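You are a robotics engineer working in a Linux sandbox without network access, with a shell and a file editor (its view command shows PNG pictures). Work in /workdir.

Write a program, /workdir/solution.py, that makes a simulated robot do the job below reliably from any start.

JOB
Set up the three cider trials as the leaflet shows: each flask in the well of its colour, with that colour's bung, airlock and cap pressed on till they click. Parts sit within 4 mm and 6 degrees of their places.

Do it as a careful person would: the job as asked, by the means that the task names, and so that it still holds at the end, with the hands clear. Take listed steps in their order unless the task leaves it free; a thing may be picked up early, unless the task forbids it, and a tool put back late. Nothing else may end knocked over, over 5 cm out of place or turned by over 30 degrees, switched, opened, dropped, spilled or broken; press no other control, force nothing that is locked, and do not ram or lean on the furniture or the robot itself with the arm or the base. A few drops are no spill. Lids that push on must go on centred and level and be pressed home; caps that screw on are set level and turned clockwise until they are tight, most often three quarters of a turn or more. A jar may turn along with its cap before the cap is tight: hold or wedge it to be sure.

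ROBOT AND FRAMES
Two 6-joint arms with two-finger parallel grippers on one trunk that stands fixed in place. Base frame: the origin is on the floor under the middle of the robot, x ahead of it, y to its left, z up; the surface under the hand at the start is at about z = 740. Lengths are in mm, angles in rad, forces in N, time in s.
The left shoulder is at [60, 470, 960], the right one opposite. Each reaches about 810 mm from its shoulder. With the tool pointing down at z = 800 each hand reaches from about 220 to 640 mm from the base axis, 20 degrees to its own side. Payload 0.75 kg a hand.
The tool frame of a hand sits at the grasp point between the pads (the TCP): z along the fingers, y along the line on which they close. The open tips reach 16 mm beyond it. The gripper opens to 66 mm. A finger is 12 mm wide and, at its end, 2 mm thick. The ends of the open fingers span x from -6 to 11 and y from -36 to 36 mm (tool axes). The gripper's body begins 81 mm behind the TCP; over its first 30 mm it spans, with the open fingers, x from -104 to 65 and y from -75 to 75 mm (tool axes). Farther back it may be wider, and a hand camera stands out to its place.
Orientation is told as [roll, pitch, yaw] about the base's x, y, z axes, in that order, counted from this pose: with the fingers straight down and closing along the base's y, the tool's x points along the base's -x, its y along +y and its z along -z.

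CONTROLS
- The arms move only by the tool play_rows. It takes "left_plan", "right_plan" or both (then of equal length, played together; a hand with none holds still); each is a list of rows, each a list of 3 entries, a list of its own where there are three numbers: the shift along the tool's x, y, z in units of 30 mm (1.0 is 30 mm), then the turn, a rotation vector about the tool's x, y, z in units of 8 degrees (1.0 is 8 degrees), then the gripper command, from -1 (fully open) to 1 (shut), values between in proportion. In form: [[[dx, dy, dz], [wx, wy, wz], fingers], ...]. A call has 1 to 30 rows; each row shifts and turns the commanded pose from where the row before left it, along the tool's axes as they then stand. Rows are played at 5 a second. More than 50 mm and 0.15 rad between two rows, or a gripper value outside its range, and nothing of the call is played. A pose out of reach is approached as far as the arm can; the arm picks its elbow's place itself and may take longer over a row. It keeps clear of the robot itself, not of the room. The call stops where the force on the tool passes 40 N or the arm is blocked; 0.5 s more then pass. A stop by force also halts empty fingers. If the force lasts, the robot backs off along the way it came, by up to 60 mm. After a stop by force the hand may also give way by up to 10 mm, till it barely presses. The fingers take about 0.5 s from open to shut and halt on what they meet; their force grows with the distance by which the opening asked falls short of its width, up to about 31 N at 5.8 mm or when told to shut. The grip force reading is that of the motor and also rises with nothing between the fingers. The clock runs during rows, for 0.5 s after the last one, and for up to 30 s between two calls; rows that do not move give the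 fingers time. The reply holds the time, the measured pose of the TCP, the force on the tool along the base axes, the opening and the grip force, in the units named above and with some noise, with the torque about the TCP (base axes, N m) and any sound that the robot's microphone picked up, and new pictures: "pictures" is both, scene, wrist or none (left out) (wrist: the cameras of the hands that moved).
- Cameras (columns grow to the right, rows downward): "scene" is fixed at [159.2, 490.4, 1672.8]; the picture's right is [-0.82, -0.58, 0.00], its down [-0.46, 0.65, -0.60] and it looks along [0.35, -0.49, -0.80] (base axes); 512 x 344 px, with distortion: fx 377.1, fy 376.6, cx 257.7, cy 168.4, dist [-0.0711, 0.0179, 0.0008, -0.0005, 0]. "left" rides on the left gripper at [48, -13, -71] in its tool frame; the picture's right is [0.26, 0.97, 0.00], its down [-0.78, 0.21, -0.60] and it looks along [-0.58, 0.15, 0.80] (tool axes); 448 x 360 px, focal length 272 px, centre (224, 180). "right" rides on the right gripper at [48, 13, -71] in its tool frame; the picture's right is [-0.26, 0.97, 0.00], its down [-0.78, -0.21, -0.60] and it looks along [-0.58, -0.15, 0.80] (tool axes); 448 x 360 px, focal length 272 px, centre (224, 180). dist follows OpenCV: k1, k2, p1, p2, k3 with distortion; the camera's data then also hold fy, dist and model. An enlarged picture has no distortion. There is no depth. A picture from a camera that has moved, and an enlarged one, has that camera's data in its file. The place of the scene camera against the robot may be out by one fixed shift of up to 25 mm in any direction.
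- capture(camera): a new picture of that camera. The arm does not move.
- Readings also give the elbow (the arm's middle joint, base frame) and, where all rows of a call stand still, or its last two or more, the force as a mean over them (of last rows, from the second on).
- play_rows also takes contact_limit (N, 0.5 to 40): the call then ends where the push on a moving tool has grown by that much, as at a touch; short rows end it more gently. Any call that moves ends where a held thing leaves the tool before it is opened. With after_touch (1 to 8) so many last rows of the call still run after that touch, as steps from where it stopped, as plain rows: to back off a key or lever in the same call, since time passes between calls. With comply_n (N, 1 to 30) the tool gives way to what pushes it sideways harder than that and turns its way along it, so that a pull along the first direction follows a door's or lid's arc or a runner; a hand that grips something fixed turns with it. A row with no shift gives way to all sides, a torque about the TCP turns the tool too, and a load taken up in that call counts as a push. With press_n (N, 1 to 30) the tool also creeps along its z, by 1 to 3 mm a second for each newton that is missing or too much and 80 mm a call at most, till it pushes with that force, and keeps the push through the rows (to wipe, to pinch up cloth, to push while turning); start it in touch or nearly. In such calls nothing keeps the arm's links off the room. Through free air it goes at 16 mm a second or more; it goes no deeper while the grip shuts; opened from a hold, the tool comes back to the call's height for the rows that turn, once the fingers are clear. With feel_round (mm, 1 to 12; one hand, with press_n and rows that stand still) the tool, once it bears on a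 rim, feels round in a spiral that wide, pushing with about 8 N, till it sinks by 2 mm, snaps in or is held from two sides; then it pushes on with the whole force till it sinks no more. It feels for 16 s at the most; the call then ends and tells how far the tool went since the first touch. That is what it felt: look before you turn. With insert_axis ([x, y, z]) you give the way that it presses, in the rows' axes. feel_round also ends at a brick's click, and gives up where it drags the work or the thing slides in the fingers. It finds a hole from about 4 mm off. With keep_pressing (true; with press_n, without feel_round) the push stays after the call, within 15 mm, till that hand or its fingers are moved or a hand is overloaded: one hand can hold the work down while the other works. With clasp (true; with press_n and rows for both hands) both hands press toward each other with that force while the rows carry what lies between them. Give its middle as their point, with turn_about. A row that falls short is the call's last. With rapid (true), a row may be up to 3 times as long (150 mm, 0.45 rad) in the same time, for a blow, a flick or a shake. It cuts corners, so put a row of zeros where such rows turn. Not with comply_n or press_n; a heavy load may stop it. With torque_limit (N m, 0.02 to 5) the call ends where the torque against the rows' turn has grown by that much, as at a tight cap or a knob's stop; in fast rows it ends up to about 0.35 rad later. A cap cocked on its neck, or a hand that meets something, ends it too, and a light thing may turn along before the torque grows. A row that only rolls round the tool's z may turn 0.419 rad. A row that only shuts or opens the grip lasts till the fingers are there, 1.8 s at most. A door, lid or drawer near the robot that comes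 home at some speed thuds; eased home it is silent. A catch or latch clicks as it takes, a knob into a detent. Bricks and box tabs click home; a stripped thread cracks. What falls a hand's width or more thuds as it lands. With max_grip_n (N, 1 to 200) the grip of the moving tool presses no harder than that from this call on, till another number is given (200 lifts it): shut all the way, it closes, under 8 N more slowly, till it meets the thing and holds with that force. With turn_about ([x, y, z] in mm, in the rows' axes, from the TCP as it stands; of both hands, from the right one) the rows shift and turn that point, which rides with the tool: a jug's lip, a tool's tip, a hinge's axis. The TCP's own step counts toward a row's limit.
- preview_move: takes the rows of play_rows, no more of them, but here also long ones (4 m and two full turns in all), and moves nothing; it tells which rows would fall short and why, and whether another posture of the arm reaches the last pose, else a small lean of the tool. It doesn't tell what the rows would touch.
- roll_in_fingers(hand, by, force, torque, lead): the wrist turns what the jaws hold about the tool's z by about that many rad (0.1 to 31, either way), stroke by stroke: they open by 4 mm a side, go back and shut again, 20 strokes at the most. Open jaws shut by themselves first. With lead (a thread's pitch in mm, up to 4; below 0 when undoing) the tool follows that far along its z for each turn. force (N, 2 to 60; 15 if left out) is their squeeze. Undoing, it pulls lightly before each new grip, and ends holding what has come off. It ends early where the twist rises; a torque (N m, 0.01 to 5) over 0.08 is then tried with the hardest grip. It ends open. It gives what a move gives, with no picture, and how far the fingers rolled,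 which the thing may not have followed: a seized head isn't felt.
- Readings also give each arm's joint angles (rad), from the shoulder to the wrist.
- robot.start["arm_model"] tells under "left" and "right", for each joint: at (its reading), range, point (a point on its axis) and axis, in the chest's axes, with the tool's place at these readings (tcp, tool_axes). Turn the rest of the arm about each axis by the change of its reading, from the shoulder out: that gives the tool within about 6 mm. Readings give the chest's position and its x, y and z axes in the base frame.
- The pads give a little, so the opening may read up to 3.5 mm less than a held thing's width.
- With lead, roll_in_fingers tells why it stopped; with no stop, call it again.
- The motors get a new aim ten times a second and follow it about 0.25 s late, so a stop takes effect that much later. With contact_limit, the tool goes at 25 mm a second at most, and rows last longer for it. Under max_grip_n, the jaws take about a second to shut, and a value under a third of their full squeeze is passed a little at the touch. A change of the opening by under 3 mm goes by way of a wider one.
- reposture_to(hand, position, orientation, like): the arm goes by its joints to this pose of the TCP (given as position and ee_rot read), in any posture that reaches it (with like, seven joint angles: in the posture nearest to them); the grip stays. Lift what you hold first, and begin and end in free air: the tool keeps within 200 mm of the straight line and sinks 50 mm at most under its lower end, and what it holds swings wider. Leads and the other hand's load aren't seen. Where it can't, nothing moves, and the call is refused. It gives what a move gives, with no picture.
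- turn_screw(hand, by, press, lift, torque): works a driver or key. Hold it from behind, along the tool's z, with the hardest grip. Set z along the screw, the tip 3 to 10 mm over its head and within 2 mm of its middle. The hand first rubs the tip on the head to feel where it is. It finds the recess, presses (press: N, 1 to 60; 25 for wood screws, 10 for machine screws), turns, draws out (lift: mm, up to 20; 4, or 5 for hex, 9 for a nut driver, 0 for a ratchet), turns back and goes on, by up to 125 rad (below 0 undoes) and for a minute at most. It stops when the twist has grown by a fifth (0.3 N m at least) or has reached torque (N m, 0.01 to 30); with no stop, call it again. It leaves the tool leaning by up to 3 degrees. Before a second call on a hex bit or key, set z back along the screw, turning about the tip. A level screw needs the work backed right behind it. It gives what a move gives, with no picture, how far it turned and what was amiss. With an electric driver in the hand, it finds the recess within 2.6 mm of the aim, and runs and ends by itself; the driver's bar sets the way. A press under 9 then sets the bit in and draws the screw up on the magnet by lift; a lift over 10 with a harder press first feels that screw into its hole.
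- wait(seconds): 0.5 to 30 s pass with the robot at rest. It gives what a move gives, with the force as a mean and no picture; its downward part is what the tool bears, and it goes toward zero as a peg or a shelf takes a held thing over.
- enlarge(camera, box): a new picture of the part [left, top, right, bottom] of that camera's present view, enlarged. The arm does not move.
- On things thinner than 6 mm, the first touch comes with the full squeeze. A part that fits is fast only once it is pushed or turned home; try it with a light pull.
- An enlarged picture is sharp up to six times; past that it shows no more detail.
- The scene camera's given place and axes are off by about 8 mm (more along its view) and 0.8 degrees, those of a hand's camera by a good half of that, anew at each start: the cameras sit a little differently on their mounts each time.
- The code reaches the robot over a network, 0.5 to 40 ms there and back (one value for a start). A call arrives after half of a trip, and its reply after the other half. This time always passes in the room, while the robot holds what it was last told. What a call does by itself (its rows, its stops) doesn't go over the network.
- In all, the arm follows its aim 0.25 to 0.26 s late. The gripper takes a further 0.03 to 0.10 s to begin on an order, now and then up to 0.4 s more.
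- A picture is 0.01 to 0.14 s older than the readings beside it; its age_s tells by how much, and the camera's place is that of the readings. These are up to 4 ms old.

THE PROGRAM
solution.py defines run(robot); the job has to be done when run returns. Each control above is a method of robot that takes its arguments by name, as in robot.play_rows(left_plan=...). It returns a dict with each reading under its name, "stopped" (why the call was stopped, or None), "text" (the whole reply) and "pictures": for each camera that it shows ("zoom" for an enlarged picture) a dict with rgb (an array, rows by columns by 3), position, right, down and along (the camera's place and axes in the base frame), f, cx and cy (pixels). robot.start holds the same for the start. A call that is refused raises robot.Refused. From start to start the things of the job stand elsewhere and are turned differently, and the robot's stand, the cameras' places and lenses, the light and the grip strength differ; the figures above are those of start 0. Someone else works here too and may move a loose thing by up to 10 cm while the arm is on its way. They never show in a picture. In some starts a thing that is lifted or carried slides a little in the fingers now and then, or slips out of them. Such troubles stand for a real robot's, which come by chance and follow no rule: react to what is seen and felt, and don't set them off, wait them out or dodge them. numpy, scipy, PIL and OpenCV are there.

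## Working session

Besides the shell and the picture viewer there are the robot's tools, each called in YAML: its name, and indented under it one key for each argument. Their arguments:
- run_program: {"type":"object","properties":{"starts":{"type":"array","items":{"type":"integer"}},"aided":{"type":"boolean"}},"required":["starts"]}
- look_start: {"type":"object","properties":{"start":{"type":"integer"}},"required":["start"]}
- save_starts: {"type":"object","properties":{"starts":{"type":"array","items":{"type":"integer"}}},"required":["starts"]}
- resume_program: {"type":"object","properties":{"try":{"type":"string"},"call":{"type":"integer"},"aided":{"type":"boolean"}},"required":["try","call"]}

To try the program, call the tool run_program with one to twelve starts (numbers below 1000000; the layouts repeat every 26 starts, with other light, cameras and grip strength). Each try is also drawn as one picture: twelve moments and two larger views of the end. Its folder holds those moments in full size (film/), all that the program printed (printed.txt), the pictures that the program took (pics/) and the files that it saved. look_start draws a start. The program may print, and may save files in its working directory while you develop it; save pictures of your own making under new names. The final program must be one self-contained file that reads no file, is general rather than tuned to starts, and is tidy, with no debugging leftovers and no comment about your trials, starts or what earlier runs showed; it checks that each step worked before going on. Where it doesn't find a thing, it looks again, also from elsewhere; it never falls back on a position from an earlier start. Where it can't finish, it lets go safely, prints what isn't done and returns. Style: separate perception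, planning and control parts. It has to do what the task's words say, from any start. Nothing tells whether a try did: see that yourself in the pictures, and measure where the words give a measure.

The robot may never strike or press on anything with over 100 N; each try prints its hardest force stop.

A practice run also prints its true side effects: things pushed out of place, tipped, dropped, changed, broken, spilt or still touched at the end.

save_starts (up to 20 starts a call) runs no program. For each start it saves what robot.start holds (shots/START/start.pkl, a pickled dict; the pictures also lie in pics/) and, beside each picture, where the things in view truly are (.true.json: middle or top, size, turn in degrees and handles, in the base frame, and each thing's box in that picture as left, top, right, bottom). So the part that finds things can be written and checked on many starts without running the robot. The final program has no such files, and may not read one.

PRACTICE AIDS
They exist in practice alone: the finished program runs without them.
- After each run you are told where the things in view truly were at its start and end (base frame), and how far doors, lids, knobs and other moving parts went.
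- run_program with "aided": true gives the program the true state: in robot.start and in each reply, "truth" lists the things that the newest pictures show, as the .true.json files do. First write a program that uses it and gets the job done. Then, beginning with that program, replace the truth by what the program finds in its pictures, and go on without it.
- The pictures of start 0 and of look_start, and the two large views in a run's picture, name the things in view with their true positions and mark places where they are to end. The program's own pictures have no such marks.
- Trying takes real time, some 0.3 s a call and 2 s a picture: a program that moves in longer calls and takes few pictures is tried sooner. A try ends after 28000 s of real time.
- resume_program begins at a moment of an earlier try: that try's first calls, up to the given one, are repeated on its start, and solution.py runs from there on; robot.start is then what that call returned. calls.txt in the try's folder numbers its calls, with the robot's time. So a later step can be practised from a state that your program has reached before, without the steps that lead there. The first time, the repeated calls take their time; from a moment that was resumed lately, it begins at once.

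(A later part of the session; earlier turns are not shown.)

View /workdir/dev/m.png

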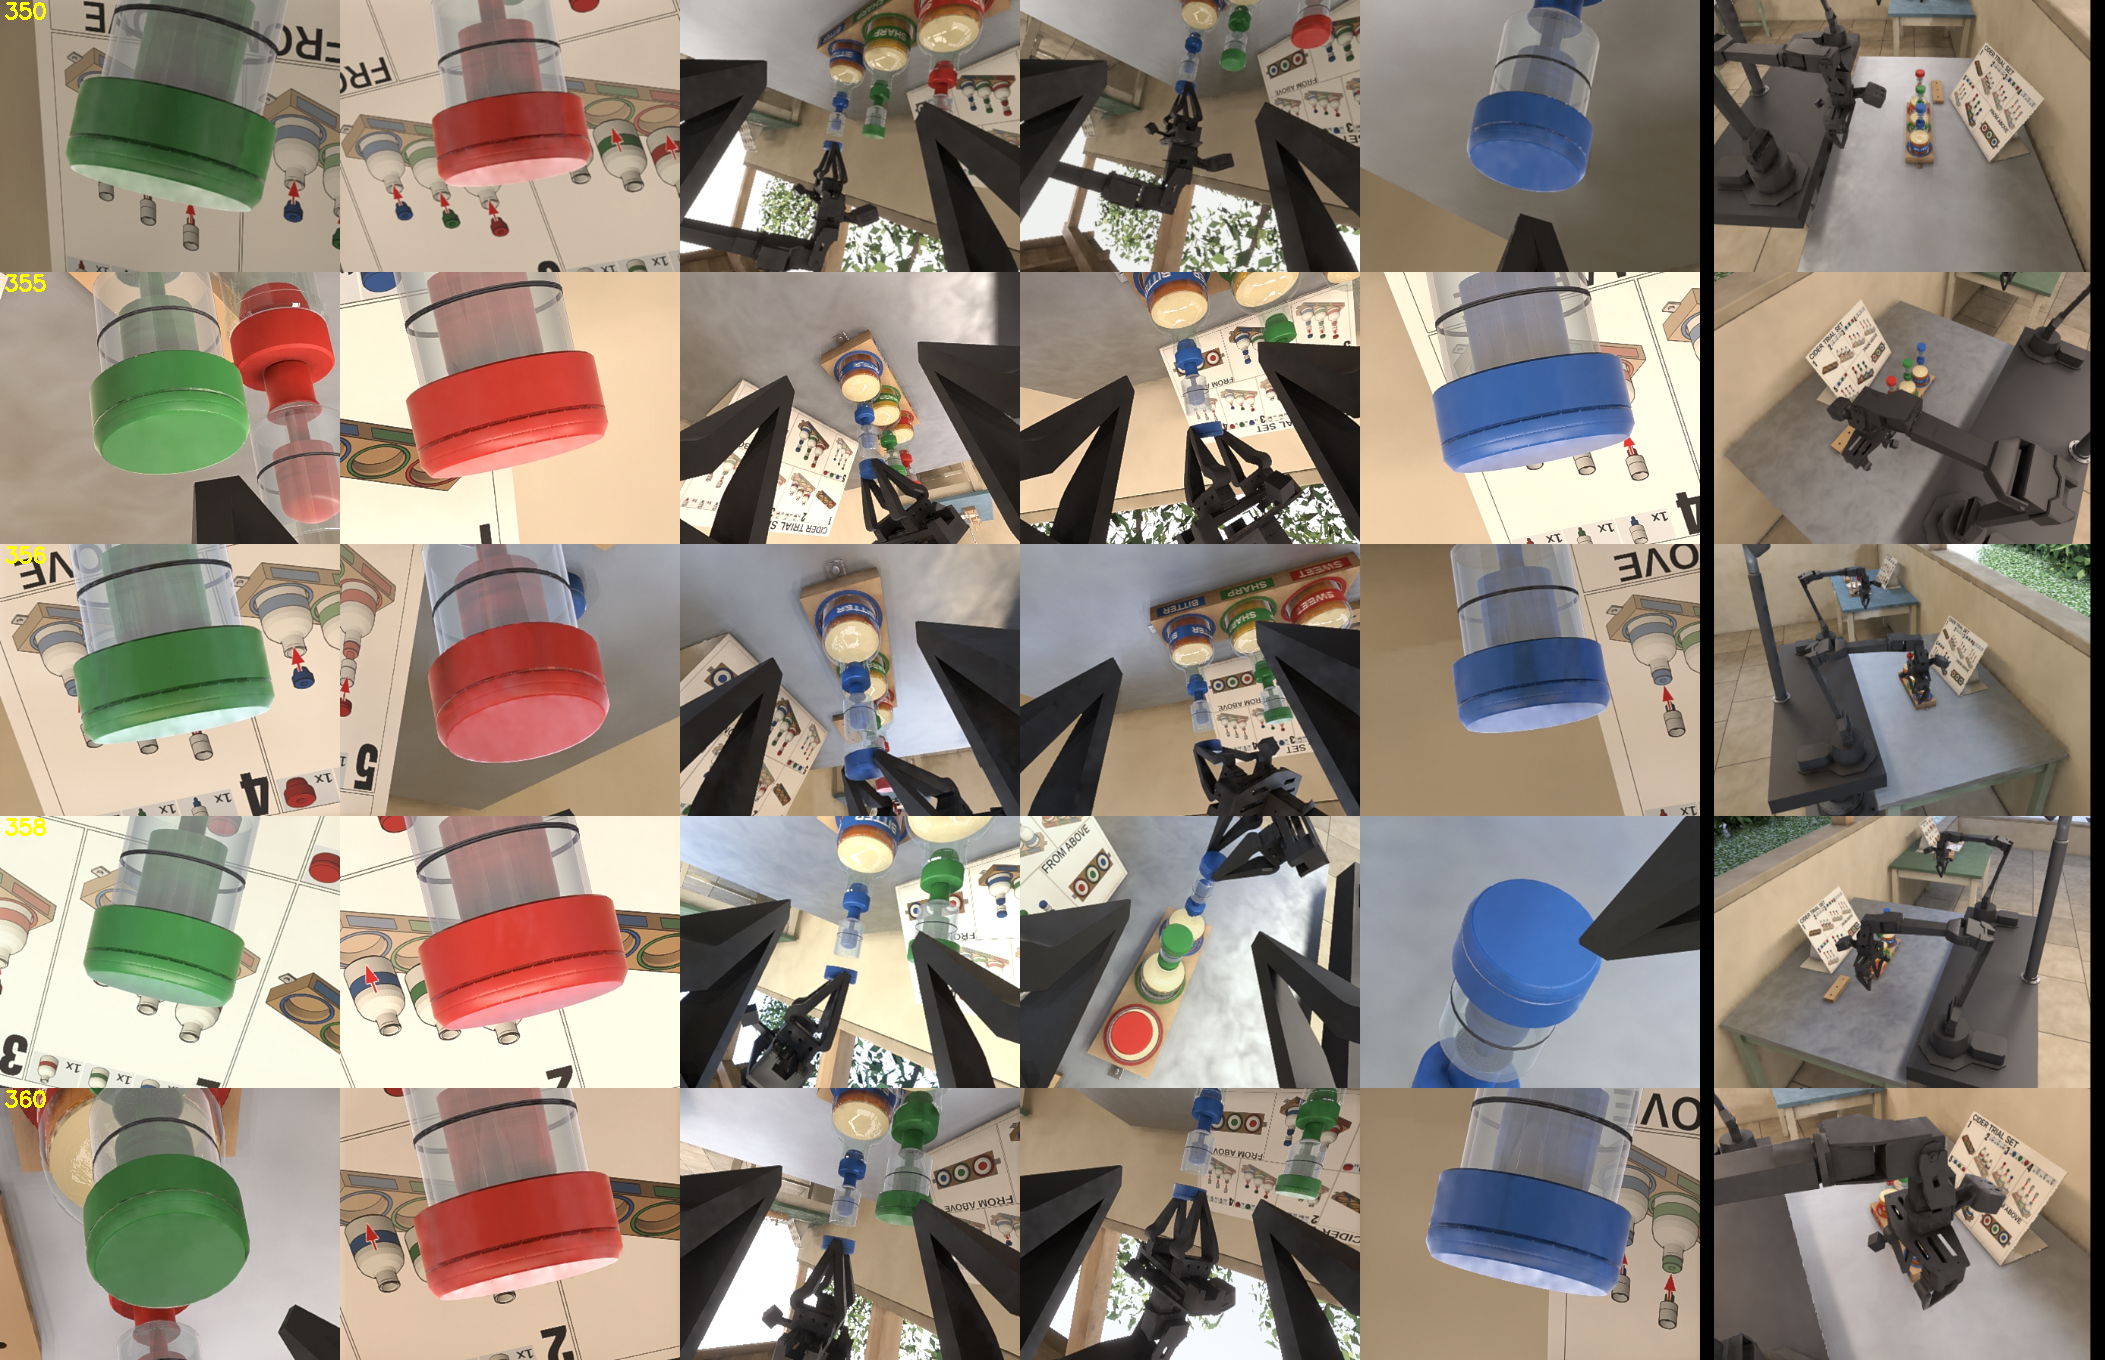

